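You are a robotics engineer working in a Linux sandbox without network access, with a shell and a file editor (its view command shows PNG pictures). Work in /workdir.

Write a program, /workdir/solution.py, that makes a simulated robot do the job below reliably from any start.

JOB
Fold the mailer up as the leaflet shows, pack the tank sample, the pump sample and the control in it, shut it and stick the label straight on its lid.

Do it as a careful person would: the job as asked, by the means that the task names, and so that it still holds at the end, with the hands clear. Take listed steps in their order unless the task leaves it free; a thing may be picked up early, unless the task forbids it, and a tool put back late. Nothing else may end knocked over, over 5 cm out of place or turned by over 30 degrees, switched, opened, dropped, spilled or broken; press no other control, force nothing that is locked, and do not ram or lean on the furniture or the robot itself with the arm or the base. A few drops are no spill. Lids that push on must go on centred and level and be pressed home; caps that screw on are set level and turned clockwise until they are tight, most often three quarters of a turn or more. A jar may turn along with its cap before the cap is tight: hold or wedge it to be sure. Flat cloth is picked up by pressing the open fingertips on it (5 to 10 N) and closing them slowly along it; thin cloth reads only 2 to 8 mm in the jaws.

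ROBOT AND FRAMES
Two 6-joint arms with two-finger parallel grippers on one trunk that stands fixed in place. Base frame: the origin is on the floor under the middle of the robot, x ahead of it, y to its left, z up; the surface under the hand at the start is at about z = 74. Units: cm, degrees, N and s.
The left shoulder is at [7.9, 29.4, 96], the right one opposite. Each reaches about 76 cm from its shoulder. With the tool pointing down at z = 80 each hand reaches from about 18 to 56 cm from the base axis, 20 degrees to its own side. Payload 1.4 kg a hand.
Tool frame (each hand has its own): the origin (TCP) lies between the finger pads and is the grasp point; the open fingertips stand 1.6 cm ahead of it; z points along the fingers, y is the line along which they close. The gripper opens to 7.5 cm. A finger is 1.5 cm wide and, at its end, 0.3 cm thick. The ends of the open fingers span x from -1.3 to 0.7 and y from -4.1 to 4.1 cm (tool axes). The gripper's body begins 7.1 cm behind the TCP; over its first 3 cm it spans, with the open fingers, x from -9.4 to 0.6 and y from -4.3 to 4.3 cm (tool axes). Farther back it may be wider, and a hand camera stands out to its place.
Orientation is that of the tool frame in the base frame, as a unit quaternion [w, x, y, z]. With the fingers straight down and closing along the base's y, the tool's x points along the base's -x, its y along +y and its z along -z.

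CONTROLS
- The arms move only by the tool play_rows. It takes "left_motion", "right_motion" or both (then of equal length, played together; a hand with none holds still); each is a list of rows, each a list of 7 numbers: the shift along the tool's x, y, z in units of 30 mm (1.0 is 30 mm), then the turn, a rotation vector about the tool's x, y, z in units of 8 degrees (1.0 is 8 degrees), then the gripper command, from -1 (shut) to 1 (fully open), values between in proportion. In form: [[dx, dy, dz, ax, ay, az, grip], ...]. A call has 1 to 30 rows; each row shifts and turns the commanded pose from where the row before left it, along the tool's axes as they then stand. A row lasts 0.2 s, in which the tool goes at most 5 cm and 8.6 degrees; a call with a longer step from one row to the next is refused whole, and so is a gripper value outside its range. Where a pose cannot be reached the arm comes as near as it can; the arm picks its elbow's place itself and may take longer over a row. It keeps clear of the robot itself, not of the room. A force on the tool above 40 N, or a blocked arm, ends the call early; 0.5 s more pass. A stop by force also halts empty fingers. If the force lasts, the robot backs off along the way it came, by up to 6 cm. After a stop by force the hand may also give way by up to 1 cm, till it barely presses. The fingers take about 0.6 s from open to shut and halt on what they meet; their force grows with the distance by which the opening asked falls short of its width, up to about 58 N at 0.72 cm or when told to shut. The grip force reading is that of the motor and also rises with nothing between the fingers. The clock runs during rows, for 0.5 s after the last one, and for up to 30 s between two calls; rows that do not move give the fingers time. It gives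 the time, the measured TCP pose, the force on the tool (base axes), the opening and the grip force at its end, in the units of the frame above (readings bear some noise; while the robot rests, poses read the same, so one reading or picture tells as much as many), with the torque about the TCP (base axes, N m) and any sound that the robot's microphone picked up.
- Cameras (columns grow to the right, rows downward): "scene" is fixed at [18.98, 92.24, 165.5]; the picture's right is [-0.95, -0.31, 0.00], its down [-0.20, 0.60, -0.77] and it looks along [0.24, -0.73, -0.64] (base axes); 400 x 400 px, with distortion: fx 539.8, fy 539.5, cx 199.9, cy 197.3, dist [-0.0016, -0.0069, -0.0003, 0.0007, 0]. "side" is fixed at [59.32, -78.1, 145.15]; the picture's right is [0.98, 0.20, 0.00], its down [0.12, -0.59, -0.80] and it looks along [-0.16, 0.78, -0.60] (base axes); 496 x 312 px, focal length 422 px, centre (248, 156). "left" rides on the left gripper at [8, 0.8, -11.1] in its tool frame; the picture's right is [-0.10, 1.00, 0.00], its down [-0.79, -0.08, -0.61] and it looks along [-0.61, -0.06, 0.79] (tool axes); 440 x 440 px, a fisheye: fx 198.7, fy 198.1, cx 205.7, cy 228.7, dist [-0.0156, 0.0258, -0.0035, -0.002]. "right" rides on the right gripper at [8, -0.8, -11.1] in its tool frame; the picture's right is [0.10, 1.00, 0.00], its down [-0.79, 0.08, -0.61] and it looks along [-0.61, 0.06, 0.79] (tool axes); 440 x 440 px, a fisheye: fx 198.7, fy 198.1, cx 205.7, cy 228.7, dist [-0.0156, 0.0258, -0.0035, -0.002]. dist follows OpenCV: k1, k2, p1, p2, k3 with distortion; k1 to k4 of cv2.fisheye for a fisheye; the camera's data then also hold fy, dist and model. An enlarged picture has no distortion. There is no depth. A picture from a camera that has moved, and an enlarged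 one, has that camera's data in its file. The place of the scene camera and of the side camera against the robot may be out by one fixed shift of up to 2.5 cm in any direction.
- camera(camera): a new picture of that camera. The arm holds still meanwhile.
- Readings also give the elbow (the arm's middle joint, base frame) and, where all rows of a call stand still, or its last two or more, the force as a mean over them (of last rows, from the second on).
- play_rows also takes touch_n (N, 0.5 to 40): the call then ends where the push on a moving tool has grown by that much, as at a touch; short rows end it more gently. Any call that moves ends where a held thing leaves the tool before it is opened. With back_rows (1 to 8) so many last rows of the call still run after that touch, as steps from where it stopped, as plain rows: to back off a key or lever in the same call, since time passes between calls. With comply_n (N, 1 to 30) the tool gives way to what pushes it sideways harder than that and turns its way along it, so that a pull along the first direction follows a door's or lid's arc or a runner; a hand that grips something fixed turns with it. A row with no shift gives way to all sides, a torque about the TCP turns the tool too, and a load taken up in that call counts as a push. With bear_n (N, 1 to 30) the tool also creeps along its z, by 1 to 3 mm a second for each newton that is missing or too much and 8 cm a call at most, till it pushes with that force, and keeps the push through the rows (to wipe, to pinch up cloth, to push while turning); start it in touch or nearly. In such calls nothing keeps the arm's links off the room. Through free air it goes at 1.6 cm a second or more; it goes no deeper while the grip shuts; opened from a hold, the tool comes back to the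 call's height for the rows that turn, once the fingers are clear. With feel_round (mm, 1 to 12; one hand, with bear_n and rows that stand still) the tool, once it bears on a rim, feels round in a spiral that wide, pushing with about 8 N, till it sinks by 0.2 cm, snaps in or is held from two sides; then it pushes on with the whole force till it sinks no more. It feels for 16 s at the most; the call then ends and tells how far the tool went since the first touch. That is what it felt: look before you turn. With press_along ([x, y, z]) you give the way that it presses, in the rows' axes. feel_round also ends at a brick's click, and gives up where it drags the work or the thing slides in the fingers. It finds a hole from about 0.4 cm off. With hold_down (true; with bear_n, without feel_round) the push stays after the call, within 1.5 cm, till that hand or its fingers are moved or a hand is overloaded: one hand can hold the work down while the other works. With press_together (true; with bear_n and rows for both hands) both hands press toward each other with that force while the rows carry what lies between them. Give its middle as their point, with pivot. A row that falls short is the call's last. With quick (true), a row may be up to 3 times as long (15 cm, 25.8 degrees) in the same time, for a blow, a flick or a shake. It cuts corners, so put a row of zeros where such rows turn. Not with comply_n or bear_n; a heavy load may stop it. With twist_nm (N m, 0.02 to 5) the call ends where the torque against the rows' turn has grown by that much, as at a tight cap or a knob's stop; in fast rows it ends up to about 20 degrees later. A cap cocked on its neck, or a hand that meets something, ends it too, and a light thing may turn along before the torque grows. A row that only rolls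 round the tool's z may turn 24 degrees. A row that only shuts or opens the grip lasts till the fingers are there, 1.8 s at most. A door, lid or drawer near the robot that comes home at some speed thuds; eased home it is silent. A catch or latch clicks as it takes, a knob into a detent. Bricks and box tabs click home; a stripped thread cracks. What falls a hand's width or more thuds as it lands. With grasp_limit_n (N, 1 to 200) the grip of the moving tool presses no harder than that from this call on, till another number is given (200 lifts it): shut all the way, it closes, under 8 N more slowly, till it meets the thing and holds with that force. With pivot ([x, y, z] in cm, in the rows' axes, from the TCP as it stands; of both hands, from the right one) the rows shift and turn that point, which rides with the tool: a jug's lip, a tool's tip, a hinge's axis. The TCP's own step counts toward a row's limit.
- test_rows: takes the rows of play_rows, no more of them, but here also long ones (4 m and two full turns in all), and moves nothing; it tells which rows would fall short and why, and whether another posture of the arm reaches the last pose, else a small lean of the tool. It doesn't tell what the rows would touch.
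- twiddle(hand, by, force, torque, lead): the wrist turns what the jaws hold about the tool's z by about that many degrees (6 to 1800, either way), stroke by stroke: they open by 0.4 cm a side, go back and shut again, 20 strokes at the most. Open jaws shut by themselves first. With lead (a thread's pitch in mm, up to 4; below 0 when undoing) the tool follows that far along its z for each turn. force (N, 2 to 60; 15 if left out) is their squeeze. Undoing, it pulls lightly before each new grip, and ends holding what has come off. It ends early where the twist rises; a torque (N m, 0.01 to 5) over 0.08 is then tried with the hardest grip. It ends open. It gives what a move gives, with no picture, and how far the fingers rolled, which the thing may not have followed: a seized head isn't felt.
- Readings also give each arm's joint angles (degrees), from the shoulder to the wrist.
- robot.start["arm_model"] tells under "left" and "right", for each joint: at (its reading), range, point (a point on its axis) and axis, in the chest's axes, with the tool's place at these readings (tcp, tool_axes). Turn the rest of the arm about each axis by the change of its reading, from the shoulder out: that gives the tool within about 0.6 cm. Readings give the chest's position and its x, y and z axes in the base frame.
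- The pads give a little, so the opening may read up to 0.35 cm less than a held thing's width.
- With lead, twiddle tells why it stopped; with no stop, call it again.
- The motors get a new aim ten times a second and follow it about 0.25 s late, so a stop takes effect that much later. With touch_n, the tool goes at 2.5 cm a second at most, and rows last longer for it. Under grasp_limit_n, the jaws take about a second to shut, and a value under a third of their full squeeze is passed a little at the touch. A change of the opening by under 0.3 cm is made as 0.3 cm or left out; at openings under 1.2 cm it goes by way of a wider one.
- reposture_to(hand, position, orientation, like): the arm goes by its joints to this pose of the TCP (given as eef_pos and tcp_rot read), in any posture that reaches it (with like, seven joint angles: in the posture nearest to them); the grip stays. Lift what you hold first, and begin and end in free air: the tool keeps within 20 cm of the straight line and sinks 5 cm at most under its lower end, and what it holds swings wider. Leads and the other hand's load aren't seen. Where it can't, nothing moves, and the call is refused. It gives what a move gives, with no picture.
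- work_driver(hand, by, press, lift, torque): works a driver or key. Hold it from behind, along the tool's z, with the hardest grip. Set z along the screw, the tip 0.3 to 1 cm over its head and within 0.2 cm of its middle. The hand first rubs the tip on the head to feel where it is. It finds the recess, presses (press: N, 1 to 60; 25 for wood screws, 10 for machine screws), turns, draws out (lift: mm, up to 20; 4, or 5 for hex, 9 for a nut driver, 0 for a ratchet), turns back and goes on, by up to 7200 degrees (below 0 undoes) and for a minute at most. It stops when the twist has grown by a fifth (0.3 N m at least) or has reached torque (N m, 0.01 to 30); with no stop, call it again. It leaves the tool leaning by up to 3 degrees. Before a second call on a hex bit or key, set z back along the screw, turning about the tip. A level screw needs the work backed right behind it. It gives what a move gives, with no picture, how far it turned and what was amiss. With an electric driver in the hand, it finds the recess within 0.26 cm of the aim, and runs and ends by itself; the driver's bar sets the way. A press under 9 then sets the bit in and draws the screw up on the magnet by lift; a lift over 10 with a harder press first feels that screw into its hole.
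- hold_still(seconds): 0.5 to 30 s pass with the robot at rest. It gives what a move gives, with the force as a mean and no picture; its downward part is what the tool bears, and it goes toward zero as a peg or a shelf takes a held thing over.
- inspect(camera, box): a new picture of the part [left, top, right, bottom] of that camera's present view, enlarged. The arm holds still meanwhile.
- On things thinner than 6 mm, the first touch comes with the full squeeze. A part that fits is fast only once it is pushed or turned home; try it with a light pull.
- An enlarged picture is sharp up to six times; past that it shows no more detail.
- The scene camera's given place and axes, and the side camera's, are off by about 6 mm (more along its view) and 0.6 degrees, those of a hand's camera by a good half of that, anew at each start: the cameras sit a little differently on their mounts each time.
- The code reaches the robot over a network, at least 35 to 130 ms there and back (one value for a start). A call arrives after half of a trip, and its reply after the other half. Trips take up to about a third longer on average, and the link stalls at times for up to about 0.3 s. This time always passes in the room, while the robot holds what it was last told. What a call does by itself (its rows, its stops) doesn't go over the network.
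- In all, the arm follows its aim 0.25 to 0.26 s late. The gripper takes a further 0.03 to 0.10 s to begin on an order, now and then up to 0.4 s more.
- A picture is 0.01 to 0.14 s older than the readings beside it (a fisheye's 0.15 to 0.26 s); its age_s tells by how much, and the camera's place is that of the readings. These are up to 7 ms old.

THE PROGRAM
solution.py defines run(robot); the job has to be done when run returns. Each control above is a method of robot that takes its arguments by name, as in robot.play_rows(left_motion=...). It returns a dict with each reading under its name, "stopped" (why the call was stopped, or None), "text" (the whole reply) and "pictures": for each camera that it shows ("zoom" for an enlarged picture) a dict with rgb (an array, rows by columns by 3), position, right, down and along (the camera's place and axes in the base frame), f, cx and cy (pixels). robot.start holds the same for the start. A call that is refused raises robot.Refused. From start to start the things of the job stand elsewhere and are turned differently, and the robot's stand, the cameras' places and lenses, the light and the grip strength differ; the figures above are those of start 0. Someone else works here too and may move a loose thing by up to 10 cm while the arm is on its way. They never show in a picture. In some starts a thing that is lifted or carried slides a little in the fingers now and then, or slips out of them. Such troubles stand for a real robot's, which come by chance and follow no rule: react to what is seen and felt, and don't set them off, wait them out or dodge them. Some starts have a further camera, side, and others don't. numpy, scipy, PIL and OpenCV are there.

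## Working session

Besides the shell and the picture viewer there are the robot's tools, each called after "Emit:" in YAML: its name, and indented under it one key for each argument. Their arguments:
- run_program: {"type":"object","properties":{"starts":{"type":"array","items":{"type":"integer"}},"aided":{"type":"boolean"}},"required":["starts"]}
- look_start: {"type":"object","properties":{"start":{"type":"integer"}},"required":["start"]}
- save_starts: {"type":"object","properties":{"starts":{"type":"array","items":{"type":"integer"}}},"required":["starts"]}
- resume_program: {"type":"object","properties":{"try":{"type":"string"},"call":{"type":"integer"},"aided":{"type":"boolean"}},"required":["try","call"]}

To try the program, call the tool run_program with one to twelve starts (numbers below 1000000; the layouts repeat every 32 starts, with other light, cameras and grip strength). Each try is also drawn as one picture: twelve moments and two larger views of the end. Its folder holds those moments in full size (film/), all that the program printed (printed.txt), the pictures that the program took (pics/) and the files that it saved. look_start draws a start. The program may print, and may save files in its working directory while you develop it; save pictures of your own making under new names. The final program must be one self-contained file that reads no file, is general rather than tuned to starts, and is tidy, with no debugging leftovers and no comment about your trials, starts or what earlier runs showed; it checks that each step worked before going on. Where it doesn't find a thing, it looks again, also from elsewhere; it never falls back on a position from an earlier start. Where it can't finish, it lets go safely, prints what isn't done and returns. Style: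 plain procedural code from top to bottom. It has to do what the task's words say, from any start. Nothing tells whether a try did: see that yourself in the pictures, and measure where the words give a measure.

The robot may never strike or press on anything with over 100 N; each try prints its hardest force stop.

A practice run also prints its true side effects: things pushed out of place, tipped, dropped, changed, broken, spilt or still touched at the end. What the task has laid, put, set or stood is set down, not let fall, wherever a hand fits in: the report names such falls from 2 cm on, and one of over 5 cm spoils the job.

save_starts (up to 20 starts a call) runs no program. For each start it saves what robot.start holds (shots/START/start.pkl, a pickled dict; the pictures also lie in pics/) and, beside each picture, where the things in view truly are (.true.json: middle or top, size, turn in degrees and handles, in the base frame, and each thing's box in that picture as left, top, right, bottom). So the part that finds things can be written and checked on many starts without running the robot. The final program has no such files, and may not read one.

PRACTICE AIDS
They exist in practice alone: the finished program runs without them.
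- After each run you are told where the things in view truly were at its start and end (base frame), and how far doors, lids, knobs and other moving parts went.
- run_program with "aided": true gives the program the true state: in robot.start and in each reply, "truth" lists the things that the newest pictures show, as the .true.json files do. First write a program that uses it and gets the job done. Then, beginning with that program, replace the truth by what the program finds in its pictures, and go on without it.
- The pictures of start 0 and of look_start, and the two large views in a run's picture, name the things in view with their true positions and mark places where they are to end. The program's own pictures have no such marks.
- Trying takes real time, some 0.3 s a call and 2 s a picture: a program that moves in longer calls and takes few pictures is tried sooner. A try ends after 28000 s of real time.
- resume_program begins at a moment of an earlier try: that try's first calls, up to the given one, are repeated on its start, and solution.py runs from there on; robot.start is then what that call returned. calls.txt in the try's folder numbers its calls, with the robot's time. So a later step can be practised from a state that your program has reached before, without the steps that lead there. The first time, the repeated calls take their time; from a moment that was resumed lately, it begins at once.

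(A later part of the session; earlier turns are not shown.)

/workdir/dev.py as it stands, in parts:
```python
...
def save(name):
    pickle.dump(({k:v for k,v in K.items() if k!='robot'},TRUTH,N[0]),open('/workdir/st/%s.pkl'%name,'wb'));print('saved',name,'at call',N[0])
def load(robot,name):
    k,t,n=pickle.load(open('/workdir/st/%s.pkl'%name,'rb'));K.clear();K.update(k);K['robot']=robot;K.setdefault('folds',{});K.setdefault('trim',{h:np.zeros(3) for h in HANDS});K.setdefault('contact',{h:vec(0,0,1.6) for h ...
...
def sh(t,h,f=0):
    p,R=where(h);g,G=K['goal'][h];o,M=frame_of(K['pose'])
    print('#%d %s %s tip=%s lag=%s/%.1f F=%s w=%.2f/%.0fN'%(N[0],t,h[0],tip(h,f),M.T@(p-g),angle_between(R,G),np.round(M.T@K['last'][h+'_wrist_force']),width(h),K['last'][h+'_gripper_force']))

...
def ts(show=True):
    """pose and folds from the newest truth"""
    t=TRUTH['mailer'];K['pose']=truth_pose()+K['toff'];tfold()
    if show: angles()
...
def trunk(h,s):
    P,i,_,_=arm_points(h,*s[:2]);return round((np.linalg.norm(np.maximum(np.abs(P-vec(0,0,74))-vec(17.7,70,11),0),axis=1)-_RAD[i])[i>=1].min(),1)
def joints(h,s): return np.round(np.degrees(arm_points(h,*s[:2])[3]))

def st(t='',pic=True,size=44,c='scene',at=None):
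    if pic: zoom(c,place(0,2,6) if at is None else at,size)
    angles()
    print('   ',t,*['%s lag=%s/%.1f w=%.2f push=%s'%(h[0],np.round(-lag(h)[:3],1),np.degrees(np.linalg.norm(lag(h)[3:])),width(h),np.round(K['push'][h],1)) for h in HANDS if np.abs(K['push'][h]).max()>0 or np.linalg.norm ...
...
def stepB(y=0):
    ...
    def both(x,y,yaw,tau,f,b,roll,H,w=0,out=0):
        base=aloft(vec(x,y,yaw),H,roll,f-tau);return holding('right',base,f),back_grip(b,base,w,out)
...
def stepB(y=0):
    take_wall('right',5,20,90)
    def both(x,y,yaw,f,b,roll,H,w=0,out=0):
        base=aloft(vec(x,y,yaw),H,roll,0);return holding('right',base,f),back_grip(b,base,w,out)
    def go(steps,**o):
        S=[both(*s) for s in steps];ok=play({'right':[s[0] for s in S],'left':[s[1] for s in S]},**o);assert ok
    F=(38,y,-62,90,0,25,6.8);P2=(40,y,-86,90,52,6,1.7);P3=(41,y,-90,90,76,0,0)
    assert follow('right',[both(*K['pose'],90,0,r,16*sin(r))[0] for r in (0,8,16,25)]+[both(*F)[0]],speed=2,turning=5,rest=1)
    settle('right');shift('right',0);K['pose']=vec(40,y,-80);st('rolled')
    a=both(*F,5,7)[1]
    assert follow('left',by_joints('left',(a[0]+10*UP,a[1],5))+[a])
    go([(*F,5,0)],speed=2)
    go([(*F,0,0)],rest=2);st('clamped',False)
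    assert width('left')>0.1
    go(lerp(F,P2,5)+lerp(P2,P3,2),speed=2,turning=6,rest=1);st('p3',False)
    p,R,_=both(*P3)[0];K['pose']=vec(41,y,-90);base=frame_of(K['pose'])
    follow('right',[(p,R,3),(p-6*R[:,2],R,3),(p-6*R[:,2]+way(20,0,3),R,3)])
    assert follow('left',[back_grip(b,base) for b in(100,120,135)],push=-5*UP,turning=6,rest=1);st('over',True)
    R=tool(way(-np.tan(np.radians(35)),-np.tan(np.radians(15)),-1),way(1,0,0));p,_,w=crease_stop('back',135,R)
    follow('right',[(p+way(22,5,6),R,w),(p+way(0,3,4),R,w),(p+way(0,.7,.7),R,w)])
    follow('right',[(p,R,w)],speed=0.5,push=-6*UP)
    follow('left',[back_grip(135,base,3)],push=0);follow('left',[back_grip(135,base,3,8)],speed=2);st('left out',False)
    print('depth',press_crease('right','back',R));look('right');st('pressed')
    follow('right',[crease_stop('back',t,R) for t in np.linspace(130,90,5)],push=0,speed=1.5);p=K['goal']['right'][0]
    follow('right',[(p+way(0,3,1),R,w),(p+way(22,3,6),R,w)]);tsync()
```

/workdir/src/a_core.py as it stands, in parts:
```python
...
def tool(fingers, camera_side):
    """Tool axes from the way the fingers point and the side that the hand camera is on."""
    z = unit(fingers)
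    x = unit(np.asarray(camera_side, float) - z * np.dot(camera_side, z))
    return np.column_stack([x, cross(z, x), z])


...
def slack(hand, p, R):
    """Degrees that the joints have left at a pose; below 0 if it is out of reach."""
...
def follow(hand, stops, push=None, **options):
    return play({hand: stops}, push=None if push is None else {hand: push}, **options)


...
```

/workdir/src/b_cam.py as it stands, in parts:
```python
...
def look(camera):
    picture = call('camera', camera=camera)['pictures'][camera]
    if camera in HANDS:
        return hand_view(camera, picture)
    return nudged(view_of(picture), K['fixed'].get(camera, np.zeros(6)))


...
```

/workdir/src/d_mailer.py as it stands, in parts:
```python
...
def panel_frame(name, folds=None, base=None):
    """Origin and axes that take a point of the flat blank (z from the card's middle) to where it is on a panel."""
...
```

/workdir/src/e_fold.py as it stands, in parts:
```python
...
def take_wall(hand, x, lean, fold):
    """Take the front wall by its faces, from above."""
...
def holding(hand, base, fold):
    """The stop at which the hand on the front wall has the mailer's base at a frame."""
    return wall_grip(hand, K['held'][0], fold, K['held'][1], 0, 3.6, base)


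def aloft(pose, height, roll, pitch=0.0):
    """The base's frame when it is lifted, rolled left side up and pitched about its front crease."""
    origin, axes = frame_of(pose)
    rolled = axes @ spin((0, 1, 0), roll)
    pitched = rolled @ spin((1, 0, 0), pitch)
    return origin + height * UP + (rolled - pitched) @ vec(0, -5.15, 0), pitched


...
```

Emit:
resume_program:
  try: "030_start29"
  call: 58
  aided: true

```text
start 29: the program crashed; ended at 131 s after 29 calls; force stops 0; side effects: lab box front is still touched; picture: runs/050_start29/film.png
truly, at the start (base frame, cm): mailer middle [39.6, -6.9, 74.1], turned -90.0 degrees; tank sample middle [58.1, 24.5, 75.7], turned -67.0 degrees; mailer inside top [40.0, -6.9, 74.3], turned -90.0 degrees; pump sample middle [47.1, 17.0, 75.7], turned -46.0 degrees; control middle [58.3, 9.7, 75.7], turned 124.0 degrees; label middle [48.1, -35.8, 81.5], turned -74.0 degrees; mailer right outer wall middle [39.6, -18.6, 74.1], turned to -0.0 degrees (shut 90.0, open 0.0); mailer right front ear middle [31.7, -17.6, 74.1], turned to -0.0 degrees (shut 90.0, open 0.0); mailer right wall top middle [39.6, -21.9, 74.1], turned to -0.0 degrees (shut 90.0, open 0.0); red lead middle [38.4, 56.0, 74.2]; mailer right inner wall middle [39.6, -25.0, 74.1], turned to -0.0 degrees (shut 90.0, open 0.0); white lead middle [38.4, 44.0, 74.2]; mailer front wall middle [31.6, -6.9, 74.1], turned to 0.0 degrees (shut 90.0, open 0.0); mailer right back ear middle [47.5, -17.6, 74.1], turned to 0.0 degrees (shut 90.0, open 0.0); mailer back wall middle [47.7, -6.9, 74.1], turned to -0.0 degrees (shut 90.0, open 0.0); red plug middle [50.4, 53.8, 74.6], turned -90.0 degrees
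truly, at the end (base frame, cm): mailer middle [39.0, -0.5, 78.8], turned -63.0 degrees; tank sample middle [58.1, 24.5, 75.7], turned -67.0 degrees; mailer inside top [39.4, -0.3, 78.9], turned -63.0 degrees; pump sample middle [47.1, 17.0, 75.7], turned -46.0 degrees; control middle [58.3, 9.7, 75.7], turned 124.0 degrees; label middle [48.1, -35.8, 81.5], turned -74.0 degrees; mailer left back ear middle [41.3, 12.5, 81.0], turned to 0.2 degrees (shut 90.0, open 0.0); mailer front wall middle [34.8, -3.5, 81.9], turned to 87.6 degrees (shut 90.0, open 0.0); mailer right front ear middle [38.2, -13.0, 79.2], turned to -34.0 degrees (shut 90.0, open 0.0); mailer left lid wing middle [48.9, 15.3, 80.6], turned to 1.4 degrees (shut 90.0, open 0.0); mailer right outer wall middle [44.2, -10.7, 76.0], turned to 2.1 degrees (shut 90.0, open 0.0); mailer left outer wall middle [33.9, 9.7, 81.7], turned to 0.1 degrees (shut 90.0, open 0.0); mailer back wall middle [46.1, 3.2, 78.4], turned to 0.8 degrees (shut 90.0, open 0.0); mailer left wall top middle [32.4, 12.5, 82.5], turned to -0.0 degrees (shut 90.0, open 0.0); mailer right wall top middle [45.6, -13.5, 75.3], turned to 1.9 degrees (shut 90.0, open 0.0); mailer lid middle [53.1, 6.9, 78.1], turned to 1.0 degrees (shut 90.0, open 0.0)
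truly, parts that move: mailer right outer wall turns from 90 (shut) to 0 (open) degrees: -0 at the start, -0 to 2.6 on the way, 2.1 at the end; mailer right front ear turns from 90 (shut) to 0 (open) degrees: -0 at the start, -57.3 to -0 on the way, -34 at the end; mailer right wall top turns from 90 (shut) to 0 (open) degrees: -0 at the start, -0.1 to 2.1 on the way, 1.9 at the end; mailer right inner wall turns from 90 (shut) to 0 (open) degrees: -0 at the start, -0 to 1.7 on the way, 1.7 at the end; mailer front wall turns from 90 (shut) to 0 (open) degrees: 0 at the start, 0 to 155.7 on the way, 87.6 at the end; mailer right back ear turns from 90 (shut) to 0 (open) degrees: 0 at the start, 0 to 1.3 on the way, 1.3 at the end; mailer back wall turns from 90 (shut) to 0 (open) degrees: -0 at the start, -0 to 0.8 on the way, 0.8 at the end; mailer left front ear turns from 90 (shut) to 0 (open) degrees: 0 at the start, -57.3 to 0 on the way, -34.1 at the end
   T#59 [42.6, -6.8, 74.2] -90.0 0 front=51
#68 press r tip=[1.53 -2.71 2.84] lag=[0.49 -0.78 -0.47]/2.4 F=[0 -5 6] w=0.00/36N
   T#68 [42.8, -6.9, 74.1] -88.0 0 Rfrontear=-3 front=136 Lfrontear=-3
#70 press r tip=[1.6 -2.38 2.27] lag=[0.55 -0.81 -0.62]/2.7 F=[1 -8 14] w=0.00/35N
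   T#70 [42.8, -6.9, 74.1] -88.0 0 Rfrontear=-19 front=144 Lfrontear=-19
#72 press r tip=[1.57 -2.03 1.47] lag=[0.51 -0.87 -0.74]/3.9 F=[0 -6 20] w=0.00/35N
   T#72 [42.8, -6.9, 74.1] -88.0 0 Rfrontear=-57 front=156 Lfrontear=-57
depth [0.51 -0.97 -0.53]
   T#74 [42.9, -6.9, 74.1] -88.0 0 Rfrontear=-34 front=143 Lfrontear=-34
   T#76 [42.9, -6.9, 74.1] -88.0 0 Rfrontear=-34 front=86 Lfrontear=-34
saved front at call 78
   T#84 [39.1, 0.1, 79.0] -62.0 16 Router=2 Rfrontear=-34 Rwalltop=2 Rinner=2 front=86 Rbackear=1 ~Lfrontear=-34 Rlidwing=1
    rolled l lag=[0.1 0.2 -0.4]/0.7 w=0.00 push=[0 0 0 0 0 0] r lag=[-0.1 0 -0.1]/0.5 w=0.23 push=[0 0 0 0 0 0]
   T#87 [39.0, -0.5, 78.8] -63.0 15 Router=2 Rfrontear=-34 Rwalltop=2 ~Rinner=2 front=88 ~Rbackear=1 ~Lfrontear=-34 lid=1 ~Rlidwing=1 Llidwing=1
    clamped l lag=[0.1 0.4 -0.1]/0.6 w=0.00 push=[0 0 0 0 0 0] r lag=[-0.2 -0.4 -0.2]/1.8 w=0.23 push=[0 0 0 0 0 0]
Traceback (most recent call last):
  File "solution.py", line 6, in run
    stepB(0);save('walls2')
    ~~~~~^^^
  File "/workdir/dev.py", line 205, in stepB
    assert width('left')>0.1
           ^^^^^^^^^^^^^^^^^
AssertionError
```

```bash
cd /workdir; grep -h -B1 -E "^    (rolled|clamped)" runs/03[4-9]*/printed.txt runs/04[01]*/printed.txt | cut -c1-200; cat runs/050_start29/calls.txt | tail -14 | cut -c1-200
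```

```text
   T#65 [39.3, -1.3, 79.0] -75.0 20 Router=3 Rwalltop=10 Rinner=7 front=63 Rbackear=1
    rolled l lag=[-0.1  0.1 -0.2]/0.2 w=7.49 push=[0. 0. 0.] r lag=[ 0.9 -0.3  0.4]/2.9 w=0.20 push=[0. 0. 0.]
--
   T#72 [39.3, -1.3, 79.1] -75.0 20 Router=3 Rwalltop=10 ~Rinner=7 front=64 ~Rbackear=1 Llidwing=1
    clamped l lag=[0.2 0.2 0.3]/0.7 w=0.23 push=[0. 0. 0.] r lag=[ 0.9 -0.3  0.4]/2.9 w=0.20 push=[0. 0. 0.]
--
   T#65 [40.1, -0.1, 79.8] -62.0 23 Router=3 Rwalltop=12 Rinner=9 front=66 Rbackear=1
    rolled r lag=[0.9 -0.1 0.3]/2.5 w=0.20 push=[0 0 0 0 0 0]
--
   T#72 [40.1, -0.1, 79.7] -62.0 23 Router=3 Rwalltop=12 ~Rinner=9 front=66 ~Rbackear=1 Lbackear=3 lid=-2 Llidwing=2
    clamped l lag=[0.2 0.4 0]/0.8 w=0.23 push=[0 0 0 0 0 0] r lag=[0.8 -0.1 0.3]/2.4 w=0.20 push=[0 0 0 0 0 0]
--
   T#65 [40.0, -2.8, 79.7] -61.0 23 Router=3 Rwalltop=12 Rinner=9 front=66 Rbackear=1
    rolled r lag=[0.8 0 0.4]/2.5 w=0.20 push=[0 0 0 0 0 0]
   T#68 [40.0, -3.0, 79.6] -61.0 22 Router=3 Rwalltop=12 ~Rinner=9 front=66 ~Rbackear=1 Lbackear=3 Llidwing=2
    clamped l lag=[0.4 0.6 0]/0.8 w=0.23 push=[0 0 0 0 0 0] r lag=[0.8 -0.1 0.3]/2.4 w=0.20 push=[0 0 0 0 0 0]
74 109.2 s camera
75 111.4 s play_rows
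76 111.5 s camera
77 112.9 s play_rows
78 114.1 s play_rows
79 117.6 s play_rows
80 118.8 s play_rows
81 120.4 s play_rows
82 123.8 s play_rows
83 124.6 s play_rows
84 124.8 s inspect
85 128.0 s play_rows
86 129.4 s play_rows
87 131.0 s play_rows
```

View /workdir/runs/050_start29/film.png

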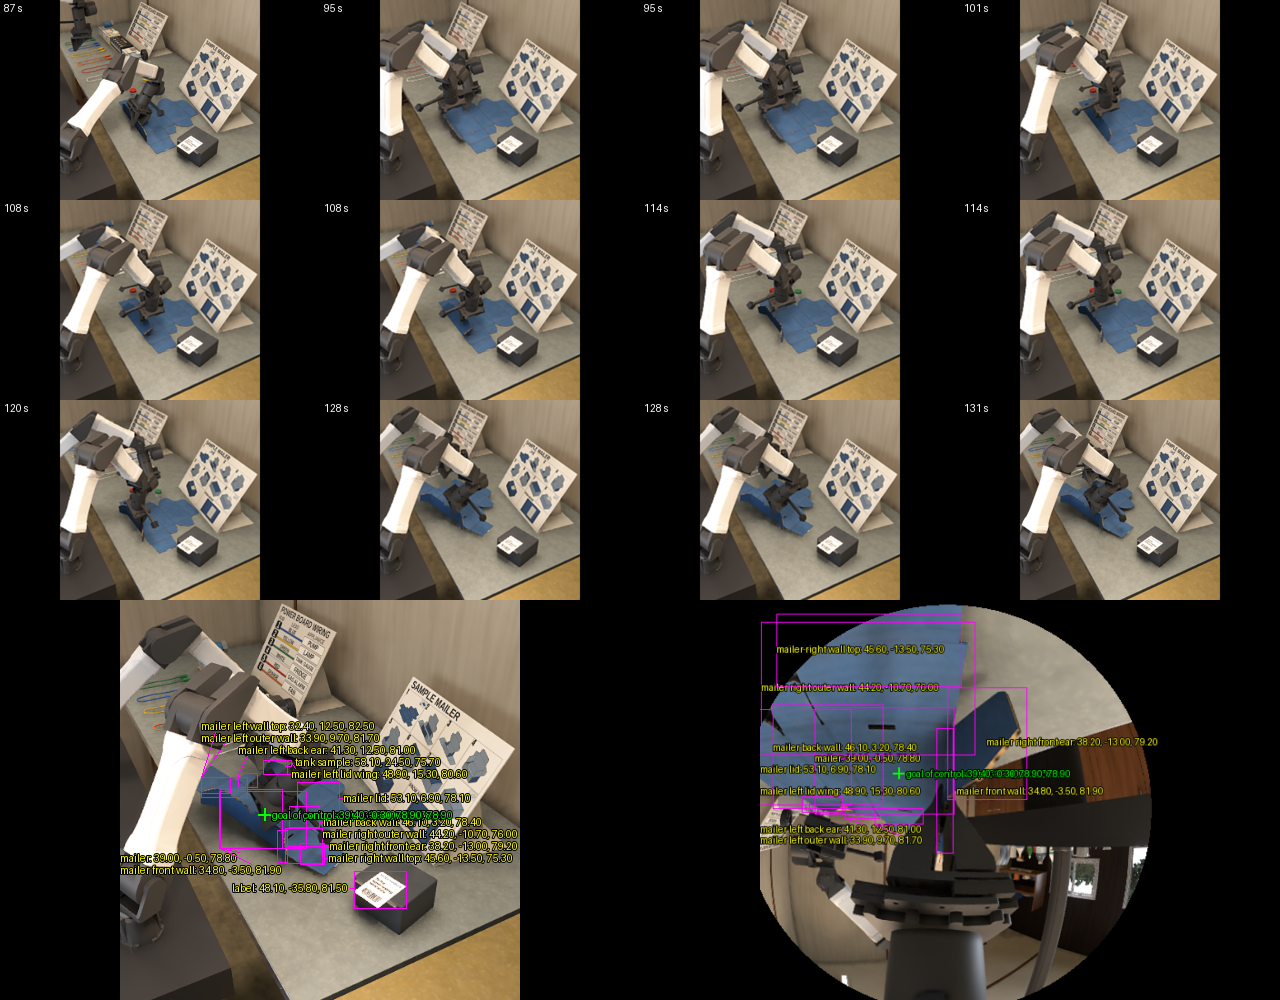

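```bash
cd /workdir; cat > solution.py <<'E'
import sys; sys.path.insert(0,'/workdir')
from dev import *
def run(robot):
    load(robot,'front');look('right');ts()
    h='right'
    take_wall(h,5,20,90);look(h);st('taken',False);sh('t',h)
    pose=K['pose']
    for r,k in((4,16),(8,16),(12,16),(16,16),(20,16),(25,16),(25,20),(25,25),(25,16),(25,13),(25,11)):
        follow(h,[holding(h,aloft(pose,k*sin(r),r),90)],speed=2,turning=5,rest=1);look(h);print(r,k,K['last']['right_gripper_force']);st('',False)
E
```

```text
(no output)
```

Emit:
resume_program:
  try: "050_start29"
  call: 78
  aided: true

```text
start 29: the program ran to its end; ended at 133 s after 27 calls; force stops 0; side effects: lab box front is still touched; picture: runs/051_start29/film.png
truly, at the start (base frame, cm): mailer middle [39.6, -6.9, 74.1], turned -90.0 degrees; tank sample middle [58.1, 24.5, 75.7], turned -67.0 degrees; mailer inside top [40.0, -6.9, 74.3], turned -90.0 degrees; pump sample middle [47.1, 17.0, 75.7], turned -46.0 degrees; control middle [58.3, 9.7, 75.7], turned 124.0 degrees; label middle [48.1, -35.8, 81.5], turned -74.0 degrees; mailer right outer wall middle [39.6, -18.6, 74.1], turned to -0.0 degrees (shut 90.0, open 0.0); mailer right front ear middle [31.7, -17.6, 74.1], turned to -0.0 degrees (shut 90.0, open 0.0); mailer right wall top middle [39.6, -21.9, 74.1], turned to -0.0 degrees (shut 90.0, open 0.0); red lead middle [38.4, 56.0, 74.2]; mailer right inner wall middle [39.6, -25.0, 74.1], turned to -0.0 degrees (shut 90.0, open 0.0); white lead middle [38.4, 44.0, 74.2]; mailer front wall middle [31.6, -6.9, 74.1], turned to 0.0 degrees (shut 90.0, open 0.0); mailer right back ear middle [47.5, -17.6, 74.1], turned to 0.0 degrees (shut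 90.0, open 0.0); mailer back wall middle [47.7, -6.9, 74.1], turned to -0.0 degrees (shut 90.0, open 0.0); red plug middle [50.4, 53.8, 74.6], turned -90.0 degrees
truly, at the end (base frame, cm): mailer middle [43.3, -7.2, 78.8], turned -88.0 degrees; tank sample middle [58.1, 24.5, 75.7], turned -67.0 degrees; mailer inside top [43.7, -7.2, 79.0], turned -88.0 degrees; pump sample middle [47.1, 17.0, 75.7], turned -46.0 degrees; control middle [58.3, 9.7, 75.7], turned 124.0 degrees; label middle [48.1, -35.8, 81.5], turned -74.0 degrees; mailer front wall middle [38.2, -8.5, 81.4], turned to 89.1 degrees (shut 90.0, open 0.0); mailer left outer wall middle [42.9, 3.6, 83.5], turned to 0.1 degrees (shut 90.0, open 0.0); mailer left back ear middle [50.8, 2.9, 83.2], turned to 0.2 degrees (shut 90.0, open 0.0); mailer right front ear middle [37.3, -18.0, 77.2], turned to -34.1 degrees (shut 90.0, open 0.0); mailer left wall top middle [42.8, 6.5, 84.8], turned to -0.1 degrees (shut 90.0, open 0.0); mailer right outer wall middle [43.8, -18.2, 74.8], turned to 12.8 degrees (shut 90.0, open 0.0); mailer left front ear middle [36.5, 0.9, 85.4], turned to -34.1 degrees (shut 90.0, open 0.0); mailer left inner wall middle [42.7, 9.4, 86.1], turned to -0.0 degrees (shut 90.0, open 0.0); mailer back wall middle [51.4, -6.9, 78.9], turned to 0.4 degrees (shut 90.0, open 0.0); mailer right wall top middle [43.9, -21.3, 74.2], turned to 6.0 degrees (shut 90.0, open 0.0)
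truly, parts that move: mailer right outer wall turns from 90 (shut) to 0 (open) degrees: -0 at the start, -0 to 12.8 on the way, 12.8 at the end; mailer right front ear turns from 90 (shut) to 0 (open) degrees: -0 at the start, -57.3 to -0 on the way, -34.1 at the end; mailer right wall top turns from 90 (shut) to 0 (open) degrees: -0 at the start, -0.1 to 6 on the way, 6 at the end; mailer right inner wall turns from 90 (shut) to 0 (open) degrees: -0 at the start, -0 to 1 on the way, 1 at the end; mailer front wall turns from 90 (shut) to 0 (open) degrees: 0 at the start, 0 to 155.7 on the way, 89.1 at the end; mailer right back ear turns from 90 (shut) to 0 (open) degrees: 0 at the start, 0 to 0.2 on the way, 0.2 at the end; mailer back wall turns from 90 (shut) to 0 (open) degrees: -0 at the start, -0 to 6.5 on the way, 0.4 at the end; mailer left front ear turns from 90 (shut) to 0 (open) degrees: 0 at the start, -57.3 to 0 on the way, -34.1 at the end
#83 t r tip=[4.49 -5.18 2.23] lag=[0.05 -0.03 -0.02]/0.5 F=[0 1 2] w=0.20/50N
4 16 50.1
   T#85 [42.8, -7.1, 74.7] -88.0 3 Router=2 Rfrontear=-34 front=90 Lfrontear=-34
     l lag=[0.1 0.2 -0.4]/0.7 w=0.00 push=[0 0 0 0 0 0] r lag=[-0.1 -0.2 -0.4]/0.5 w=0.20 push=[0 0 0 0 0 0]
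8 16 49.9
   T#87 [42.8, -7.1, 75.7] -88.0 7 Router=3 Rfrontear=-34 Rwalltop=1 Rinner=1 front=89 Lfrontear=-34
     l lag=[0.1 0.2 -0.4]/0.7 w=0.00 push=[0 0 0 0 0 0] r lag=[0 -0.2 -0.4]/0.8 w=0.20 push=[0 0 0 0 0 0]
12 16 50.0
   T#89 [42.9, -7.2, 76.8] -88.0 11 Router=5 Rfrontear=-34 Rwalltop=2 ~Rinner=1 front=89 Lfrontear=-34
     l lag=[0.1 0.2 -0.4]/0.7 w=0.00 push=[0 0 0 0 0 0] r lag=[0.1 -0.3 -0.3]/0.8 w=0.20 push=[0 0 0 0 0 0]
16 16 49.5
   T#91 [42.8, -7.3, 77.9] -88.0 15 Router=6 Rfrontear=-34 Rwalltop=3 ~Rinner=1 front=88 Lfrontear=-34
     l lag=[0.1 0.2 -0.4]/0.6 w=0.00 push=[0 0 0 0 0 0] r lag=[-0.1 -0.4 -0.3]/1.0 w=0.20 push=[0 0 0 0 0 0]
20 16 50.1
   T#93 [42.8, -7.2, 78.8] -88.0 19 Router=7 Rfrontear=-34 Rwalltop=3 ~Rinner=1 front=88 Lfrontear=-34
     l lag=[0.1 0.2 -0.4]/0.7 w=0.00 push=[0 0 0 0 0 0] r lag=[-0.1 -0.3 -0.4]/1.4 w=0.20 push=[0 0 0 0 0 0]
25 16 49.7
   T#95 [42.8, -7.2, 80.1] -88.0 24 Router=9 Rfrontear=-34 Rwalltop=4 ~Rinner=1 front=87 Lfrontear=-34
     l lag=[0.1 0.2 -0.3]/0.7 w=0.00 push=[0 0 0 0 0 0] r lag=[-0.2 -0.3 -0.3]/1.2 w=0.20 push=[0 0 0 0 0 0]
25 20 49.6
   T#97 [42.4, -7.2, 80.8] -89.0 25 Router=7 Rfrontear=-34 Rwalltop=4 ~Rinner=1 front=81 back=3 Lfrontear=-34
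     l lag=[0.1 0.1 -0.3]/0.8 w=0.00 push=[0 0 0 0 0 0] r lag=[-0.4 -0.4 -0.7]/1.6 w=0.20 push=[0 0 0 0 0 0]
25 25 49.8
   T#99 [42.0, -7.2, 81.8] -89.0 28 Router=5 Rfrontear=-34 Rwalltop=4 ~Rinner=1 front=73 back=6 Lfrontear=-34
     l lag=[0 0 -0.2]/1.4 w=0.00 push=[0 0 0 0 0 0] r lag=[-0.6 -0.8 -1]/2.7 w=0.20 push=[0 0 0 0 0 0]
25 16 50.4
   T#101 [43.1, -7.3, 80.2] -88.0 23 Router=8 Rfrontear=-34 Rwalltop=4 ~Rinner=1 front=84 Lfrontear=-34
     l lag=[0.1 0 -0.2]/1.0 w=0.00 push=[0 0 0 0 0 0] r lag=[0.1 -0.4 0]/1.8 w=0.20 push=[0 0 0 0 0 0]
25 13 50.2
   T#103 [43.2, -7.2, 79.4] -88.0 23 Router=10 Rfrontear=-34 Rwalltop=5 ~Rinner=1 front=88 Lfrontear=-34
     l lag=[0.1 0 -0.2]/1.0 w=0.00 push=[0 0 0 0 0 0] r lag=[0.2 -0.2 0.1]/1.4 w=0.20 push=[0 0 0 0 0 0]
25 11 49.7
   T#105 [43.3, -7.2, 78.8] -88.0 23 Router=13 Rfrontear=-34 Rwalltop=6 ~Rinner=1 front=89 Lfrontear=-34
     l lag=[0.1 0 -0.2]/1.0 w=0.00 push=[0 0 0 0 0 0] r lag=[0.4 -0.2 0.2]/1.5 w=0.20 push=[0 0 0 0 0 0]
```

```bash
cd /workdir; cat > planD.py <<'E'
import sys; sys.path.insert(0,'/workdir')
from dev import *
load(None,'pried')
K['held']=(5,20)
def fork(fold,base,ang,w=0,out=0):
    origin, axes = panel_frame('back', {'back': fold}, base)
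    R = axes @ tool((cos(ang), -sin(ang), 0), (0, -1, 0))
    return origin + axes @ vec(-9.2, 10, 0) - out * R[:, 2], R, w
for y in(-4,2,8):
 for ang in (28,15):
  for pitch,b in((20,0),(30,0),(20,15),(10,35),(0,55),(0,76),(0,100),(0,135)):
    row=[]
    for yaw in(-55,-62,-70,-80,-90):
        base=aloft(vec(41,y,yaw),0,0,pitch);r=holding('right',base,78 if b==0 else 88);l=fork(b,base,ang);l2=fork(b,base,ang,5,7)
        row.append('%3d/%3d/%3d(%2d)'%(slack('right',*r[:2]),slack('left',*l[:2]),slack('left',*l2[:2]),min(trunk('right',r),trunk('left',l))))
    print(y,ang,pitch,b,' '.join(row),joints('left',fork(b,aloft(vec(41,y,-70),0,0,pitch),ang)))
E
python3 planD.py
```

```text
-4 28 20 0  19/  7/  0(10)  16/  2/ -1( 9)  13/ -1/  0( 7)  13/-12/  5( 6)  16/  4/  7( 5) [8 69 72 30 9 -9]
-4 28 30 0   9/ 13/  6( 8)   6/  7/  3( 6)   4/  3/  3( 4)   5/  3/-11( 3)   9/  6/  8( 2) [9 57 85 20 14 -10]
-4 28 20 15  19/ 15/  8(12)  27/ 10/  5(11)  24/  6/  5(10)  23/  5/-11( 9)  24/  7/  9( 8) [9 58 85 17 16 -13]
-4 28 10 35  20/ 20/ 14(14)  29/ 15/ 10(14)  37/ 11/  9(13)  34/  8/  2(11)  33/-11/  9(11) [10 54 92 9 21 -16]
-4 28 0 55  20/ 27/ 20(17)  29/ 21/ 15(16)  39/ 16/ 12(15)  47/ 12/ 12(14)  44/ 10/-12(13) [11 51 100 -2 26 -19]
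-4 28 0 76  20/ 27/ 18(13)  29/ 35/ 28(16)  39/ 28/ 22(15)  47/ 21/ 18(14)  44/ 17/ 16(13) [16 41 118 -20 38 -26]
-4 28 0 100  20/ 18/  4( 9)  29/ 22/ 10(11)  39/ 28/ 18(13)  47/ 32/ 26(14)  44/ 24/ 20(13) [23 35 134 -44 53 -36]
-4 28 0 135  20/  2/ -2( 1)  29/  0/ -3( 1)  39/  2/ -1( 3)  47/ 10/  5( 6)  44/ 21/ 15( 9) [35 48 148 -85 77 -55]
-4 15 20 0  19/  4/  7(10)  16/ 11/  1( 9)  13/  3/ -3( 7)  13/ -3/ -4( 6)  16/-11/-11( 5) [7 65 102 -55 14 49]
-4 15 30 0   9/ 11/ 11( 8)   6/ 14/  5( 6)   4/  6/  0( 4)   5/  0/ -2( 3)   9/ -2/-11( 2) [8 55 109 -48 17 34]
-4 15 20 15  19/ 13/ 12(12)  27/ 15/  6(11)  24/  7/  0(10)  23/  0/ -1( 9)  24/ -1/ -9( 8) [8 56 108 -45 18 27]
-4 15 10 35  20/ 14/ 15(12)  29/ 18/  9(14)  37/ 10/  3(13)  34/  3/  0(11)  33/  0/  1(11) [9 55 110 -44 21 15]
-4 15 0 55  20/ 13/ 15(11)  29/ 21/ 13(15)  39/ 14/  6(15)  47/  6/  2(14)  44/  2/  1(13) [10 54 114 -47 24 6]
-4 15 0 76  20/ 10/  9( 8)  29/ 20/ 18(11)  39/ 22/ 14(15)  47/ 13/  7(14)  44/  6/  4(13) [13 47 126 -55 33 -11]
-4 15 0 100  20/  1/  0( 5)  29/  8/  5( 7)  39/ 17/ 14(10)  47/ 21/ 13(14)  44/ 12/  6(13) [19 45 138 -70 44 -28]
-4 15 0 135  20/  0/-12(-1)  29/  0/-12( 0)  39/  0/ -2( 2)  47/  0/  0( 6)  44/ 13/  9(10) [28 57 148 -88 59 -54]
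2 28 20 0  26/  1/  0(10)  23/ -1/  0( 9)  22/  0/ -1( 7)  24/-11/  0( 6)  28/  9/  7( 5) [1 82 45 85 10 -51]
2 28 30 0  16/  6/  3( 8)  14/  3/  4( 6)  14/  3/  0( 4)  16/ -2/-12( 3)  22/  5/  8( 2) [2 64 71 58 13 -41]
2 28 20 15  29/  9/  5(12)  35/  6/  5(11)  33/  5/  0(10)  33/ -1/-11( 9)  35/-12/  8( 8) [2 62 75 50 15 -40]
2 28 10 35  28/ 14/  9(14)  38/ 10/  9(14)  46/  9/ 10(12)  44/  9/ -6(11)  44/-11/-11(11) [2 57 86 33 19 -38]
2 28 0 55  28/ 20/ 14(16)  37/ 16/ 12(16)  47/ 13/ 12(15)  56/ 12/  7(14)  54/  0/-11(13) [3 52 97 17 23 -37]
2 28 0 76  28/ 24/ 19(14)  37/ 28/ 22(16)  47/ 22/ 18(15)  56/ 18/ 16(14)  54/ 16/ 17(13) [7 39 118 -9 33 -38]
2 28 0 100  28/ 12/  0( 9)  37/ 17/  8(11)  47/ 24/ 18(14)  56/ 26/ 21(14)  54/ 20/ 17(13) [12 32 138 -39 45 -44]
2 28 0 135  28/  0/-12( 0)  37/  0/-12( 1)  47/  0/ -6( 2)  56/  9/  2( 5)  54/ 22/ 15( 9) [24 49 154 -88 66 -59]
2 15 20 0  26/  9/  0(10)  23/  3/ -4( 9)  22/ -2/ -3( 7)  24/ -4/  0( 6)  28/-11/-12( 5) [-1 62 100 -28 7 26]
2 15 30 0  16/ 12/  2( 8)  14/  6/ -1( 6)  14/  0/ -2( 4)  16/ -2/  0( 3)  22/ -3/-11( 2) [0 53 107 -23 10 14]
2 15 20 15  29/ 13/  3(12)  35/  7/  0(11)  33/  1/ -1(10)  33/ -1/  0( 9)  35/-12/-10( 8) [0 54 106 -21 11 7]
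2 15 10 35  28/ 16/  6(13)  38/ 10/  2(14)  46/  4/  0(12)  44/  0/  1(11)  44/  0/  1(11) [1 53 109 -24 14 -2]
2 15 0 55  28/ 19/ 10(11)  37/ 13/  5(15)  47/  7/  2(15)  56/  2/  2(14)  54/  2/  0(13) [1 52 114 -30 17 -9]
2 15 0 76  28/ 13/  9( 8)  37/ 22/ 12(12)  47/ 14/  7(15)  56/  7/  4(14)  54/  4/  5(13) [4 45 127 -44 25 -21]
2 15 0 100  28/  0/ -3( 4)  37/  8/  4( 7)  47/ 22/ 13(10)  56/ 13/  6(14)  54/  6/  4(13) [8 43 141 -65 34 -35]
2 15 0 135  28/ -5/-12(-1)  37/  0/-12( 0)  47/  0/ -2( 1)  56/  0/ 10( 6)  54/ 10/  1(11) [16 58 154 -88 47 -57]
8 28 20 0  35/  0/  0(10)  34/  1/  0( 9)  34/  0/ -8( 7)  36/-11/  7( 6)  41/  8/  7( 5) [-6 95 18 88 15 -71]
8 28 30 0  25/  3/  5( 7)  24/  3/  0( 6)  25/  0/-114( 4)  29/  0/-11( 3)  36/-11/  7( 2) [-6 73 55 88 17 -67]
8 28 20 15  36/  5/  7(12)  45/  5/  3(11)  44/  7/  0(10)  45/  0/-11( 9)  48/-11/  8( 8) [-6 71 59 81 18 -65]
8 28 10 35  36/ 10/  9(14)  45/  9/ 11(13)  55/  9/  0(12)  56/  0/ -9(11)  57/-11/-11(10) [-5 63 74 61 20 -61]
8 28 0 55  35/ 15/ 12(16)  44/ 12/ 12(16)  53/ 12/ 14(15)  62/ 14/  0(14)  65/ -4/-10(13) [-5 55 88 42 22 -58]
8 28 0 76  35/ 25/ 20(15)  44/ 22/ 18(16)  53/ 18/ 16(15)  62/ 16/ 17(14)  65/ 17/  1(13) [-2 39 114 8 29 -54]
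8 28 0 100  35/  9/  1( 9)  44/ 16/ 11(12)  53/ 24/ 21(15)  62/ 21/ 17(14)  65/ 17/  7(13) [1 30 138 -28 38 -56]
8 28 0 135  35/ -4/-12( 1)  44/  0/-12( 1)  53/  0/ -7( 2)  62/ 11/  5( 6)  65/ 18/  1(11) [10 49 158 -88 53 -66]
8 15 20 0  35/  0/ -4(10)  34/ -3/ -2( 9)  34/ -4/  0( 7)  36/  0/ -3( 6)  41/-11/  7( 5) [-8 73 68 65 5 -45]
8 15 30 0  25/  3/ -2( 7)  24/  0/ -1( 6)  25/ -2/  0( 4)  29/  0/-170( 3)  36/ -2/-11( 2) [-8 58 86 42 7 -37]
8 15 20 15  36/  4/ -1(12)  45/  0/  0(11)  44/ -1/  0(10)  45/  0/-110( 9)  48/ -1/-11( 8) [-8 59 88 35 8 -37]
8 15 10 35  36/  7/  0(14)  45/  3/  0(13)  55/  0/  2(12)  56/  1/  0(11)  57/  0/ -2(10) [-8 55 96 20 11 -36]
8 15 0 55  35/ 11/  3(12)  44/  6/  2(16)  53/  2/  3(15)  62/  2/  0(14)  65/ -1/  0(13) [-7 52 105 5 13 -37]
8 15 0 76  35/ 18/  9( 9)  44/ 13/  6(13)  53/  7/  4(15)  62/  4/  6(14)  65/  5/  0(13) [-6 43 123 -21 18 -40]
8 15 0 100  35/  3/ -1( 5)  44/ 13/  8( 7)  53/ 14/  6(11)  62/  7/  4(14)  65/  4/  0(13) [-3 40 140 -51 24 -48]
8 15 0 135  35/-12/-12(-3)  44/ -3/-12( 0)  53/  0/  1( 1)  62/ 11/  1( 6)  65/  2/  0(13) [2 57 155 -88 34 -64]
```

```bash
cd /workdir; python3 - <<'E'
s=open('dev.py').read()
s=s.replace("F=(38,y,-62,90,0,25,6.8)","F=(38,y,-62,90,0,25,5.5)").replace("both(*K['pose'],90,0,r,16*sin(r))","both(*K['pose'],90,0,r,13*sin(r))").replace("P2=(40,y,-86,90,52,6,1.7)","P2=(40,y,-86,90,52,6,1.4)")
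s=s.replace("""    assert follow('right',[both(*K['pose'],90,0,r,13*sin(r))[0] for r in (0,8,16,25)]+[both(*F)[0]],speed=2,turning=5,rest=1)
""","""    follow('left',[(K['goal']['left'][0]+vec(0,15,6),K['goal']['left'][1],5)])
    assert follow('right',[both(*F[:4],0,0,0)[0]],speed=2,turning=5,rest=1);look('right');st('slid',False)
    assert follow('right',[both(*F[:4],0,r,13*sin(r))[0] for r in (8,16,25)],speed=2,turning=5,rest=1)
""")
open('dev.py','w').write(s)
E
cat > solution.py <<'E'
import sys; sys.path.insert(0,'/workdir')
from dev import *
def run(robot):
    load(robot,'front');look('right');ts()
    stepB(0);save('walls2')
E
```

```text
(no output)
```

Emit:
resume_program:
  try: "050_start29"
  call: 78
  aided: true

```text
start 29: the program ran to its end; ended at 161 s after 33 calls; force stops 0; side effects: none; picture: runs/052_start29/film.png
truly, at the start (base frame, cm): mailer middle [39.6, -6.9, 74.1], turned -90.0 degrees; tank sample middle [58.1, 24.5, 75.7], turned -67.0 degrees; mailer inside top [40.0, -6.9, 74.3], turned -90.0 degrees; pump sample middle [47.1, 17.0, 75.7], turned -46.0 degrees; control middle [58.3, 9.7, 75.7], turned 124.0 degrees; label middle [48.1, -35.8, 81.5], turned -74.0 degrees; mailer right outer wall middle [39.6, -18.6, 74.1], turned to -0.0 degrees (shut 90.0, open 0.0); mailer right front ear middle [31.7, -17.6, 74.1], turned to -0.0 degrees (shut 90.0, open 0.0); mailer right wall top middle [39.6, -21.9, 74.1], turned to -0.0 degrees (shut 90.0, open 0.0); red lead middle [38.4, 56.0, 74.2]; mailer right inner wall middle [39.6, -25.0, 74.1], turned to -0.0 degrees (shut 90.0, open 0.0); white lead middle [38.4, 44.0, 74.2]; mailer front wall middle [31.6, -6.9, 74.1], turned to 0.0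 degrees (shut 90.0, open 0.0); mailer right back ear middle [47.5, -17.6, 74.1], turned to 0.0 degrees (shut 90.0, open 0.0); mailer back wall middle [47.7, -6.9, 74.1], turned to -0.0 degrees (shut 90.0, open 0.0); red plug middle [50.4, 53.8, 74.6], turned -90.0 degrees
truly, at the end (base frame, cm): mailer middle [34.7, 0.3, 74.1], turned -102.0 degrees; tank sample middle [58.1, 24.5, 75.7], turned -67.0 degrees; mailer inside top [35.1, 0.2, 74.3], turned -102.0 degrees; pump sample middle [48.5, 21.0, 75.7], turned -34.0 degrees; control middle [55.3, 18.6, 75.7], turned 71.0 degrees; label middle [48.1, -35.8, 81.5], turned -74.0 degrees; mailer left inner wall middle [38.5, 18.0, 74.2], turned to -0.1 degrees (shut 90.0, open 0.0); mailer left wall top middle [37.9, 15.0, 74.2], turned to 0.3 degrees (shut 90.0, open 0.0); mailer left back ear middle [42.7, 9.6, 76.8], turned to -0.3 degrees (shut 90.0, open 0.0); mailer left outer wall middle [37.2, 11.8, 74.2], turned to 0.0 degrees (shut 90.0, open 0.0); mailer left lid wing middle [44.3, 8.3, 84.7], turned to 0.4 degrees (shut 90.0, open 0.0); mailer left front ear middle [30.4, 11.8, 76.8], turned to -34.0 degrees (shut 90.0, open 0.0); label feeder middle [52.3, -34.6, 77.7], turned -74.0 degrees; mailer right lid wing middle [40.1, -10.9, 84.7], turned to 1.2 degrees (shut 90.0, open 0.0); mailer back wall middle [40.4, -0.9, 77.0], turned to 76.1 degrees (shut 90.0, open 0.0); mailer lid middle [42.2, -1.3, 84.6], turned to 0.6 degrees (shut 90.0, open 0.0)
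truly, parts that move: mailer right outer wall turns from 90 (shut) to 0 (open) degrees: -0 at the start, -0 to 10.8 on the way, 0 at the end; mailer right front ear turns from 90 (shut) to 0 (open) degrees: -0 at the start, -34.1 to -0 on the way, -34.1 at the end; mailer right wall top turns from 90 (shut) to 0 (open) degrees: -0 at the start, -0.1 to 5.5 on the way, 1.1 at the end; mailer right inner wall turns from 90 (shut) to 0 (open) degrees: -0 at the start, -0 to 4.7 on the way, 1.1 at the end; mailer front wall turns from 90 (shut) to 0 (open) degrees: 0 at the start, 0 to 94.4 on the way, 85.7 at the end; mailer right back ear turns from 90 (shut) to 0 (open) degrees: 0 at the start, -0.7 to 0.4 on the way, -0.7 at the end; mailer back wall turns from 90 (shut) to 0 (open) degrees: -0 at the start, -0.9 to 134.1 on the way, 76.1 at the end; mailer left back ear turns from 90 (shut) to 0 (open) degrees: 0.2 at the start, -0.3 to 2.4 on the way, -0.3 at the end
   T#79 [42.8, -6.9, 74.2] -88.0 0 Rfrontear=-34 front=86 Lfrontear=-34
   T#85 [39.6, 0.0, 74.2] -63.0 0 Rfrontear=-34 front=89 Lfrontear=-34
    slid l lag=[-0.1 0 -0.5]/0.7 w=5.02 push=[0 0 0 0 0 0] r lag=[0.2 -0.1 0.1]/1.2 w=0.20 push=[0 0 0 0 0 0]
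   T#88 [39.1, 0.0, 79.3] -62.0 23 Router=11 Rfrontear=-34 Rwalltop=5 Rinner=5 front=89 ~Lfrontear=-34
    rolled l lag=[-0.1 0 -0.5]/0.6 w=5.02 push=[0 0 0 0 0 0] r lag=[0 -0.1 0]/1.2 w=0.20 push=[0 0 0 0 0 0]
   T#91 [39.1, -0.2, 79.3] -62.0 23 Router=10 Rfrontear=-34 Rwalltop=6 ~Rinner=5 front=90 ~Lfrontear=-34 Lbackear=2 lid=-2 Llidwing=2
    clamped l lag=[0.1 0.3 -0.2]/0.4 w=0.23 push=[0 0 0 0 0 0] r lag=[-0.1 -0.2 0]/1.3 w=0.20 push=[0 0 0 0 0 0]
   T#92 [41.1, -0.4, 74.4] -90.0 2 Rfrontear=-34 Rwalltop=1 ~Rinner=5 front=94 back=70 Louter=1 ~Lfrontear=-34 Llidwing=2
    p3 l lag=[-0.4 0 0.5]/3.1 w=0.23 push=[0 0 0 0 0 0] r lag=[-0.8 -0.5 0.1]/2.1 w=0.20 push=[0 0 0 0 0 0]
   T#95 [41.3, -0.5, 74.2] -90.0 0 ~Rfrontear=-34 ~Rwalltop=1 Rinner=1 front=86 back=134 Lfrontear=-34 Llidwing=1
    over l lag=[-0.4 -0.2 0.1]/1.2 w=0.23 push=[0 0 -5 0 0 0] r lag=[-0.2 -0.2 -0.2]/0.5 w=3.00 push=[0 0 0 0 0 0]
   T#99 [41.3, -0.5, 74.1] -90.0 0 ~Rfrontear=-34 ~Rwalltop=1 ~Rinner=1 front=86 back=134 Lfrontear=-34
    left out l lag=[0.1 -0.1 -0.1]/0.3 w=3.04 push=[0 0 0 0 0 0] r lag=[0.3 -0.4 -0.8]/1.1 w=0.00 push=[0 0 -6 0 0 0]
#101 press r tip=[2.31 -1.77 0.38] lag=[1.2 -3.48 -2.95]/9.3 F=[-1 3 2] w=0.00/37N
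   T#101 [35.2, 0.3, 74.1] -103.0 0 ~Rfrontear=-34 ~Rwalltop=1 ~Rinner=1 ~front=86 back=89 Lfrontear=-34
#103 press r tip=[2.23 -1.97 0.08] lag=[1.12 -3.31 -2.83]/9.8 F=[1 5 14] w=0.00/37N
   T#103 [35.1, 0.3, 74.1] -103.0 0 ~Rfrontear=-34 ~Rwalltop=1 ~Rinner=1 ~front=86 back=88 Lfrontear=-34
#105 press r tip=[2.3 -2.1 -0.29] lag=[1.19 -3.01 -2.53]/10.7 F=[2 5 22] w=0.00/37N
   T#105 [35.0, 0.3, 74.1] -103.0 0 ~Rfrontear=-34 ~Rwalltop=1 ~Rinner=1 ~front=86 back=87 Lfrontear=-34
depth [1.19 -2.9 -2.32]
   T#108 [34.7, 0.3, 74.1] -102.0 0 ~Rfrontear=-34 ~Rwalltop=1 ~Rinner=1 ~front=86 back=84 Lfrontear=-34 Rlidwing=1
    pressed l lag=[0.1 -0.1 -0.1]/0.3 w=3.04 push=[0 0 0 0 0 0] r lag=[-2.1 -0.7 -1.7]/5.0 w=0.00 push=[-2 0 -3 0 0 0]
   T#111 [34.7, 0.3, 74.1] -102.0 0 ~Rfrontear=-34 ~Rwalltop=1 ~Rinner=1 ~front=86 back=76 Lfrontear=-34 Rlidwing=1
saved walls2 at call 111
```

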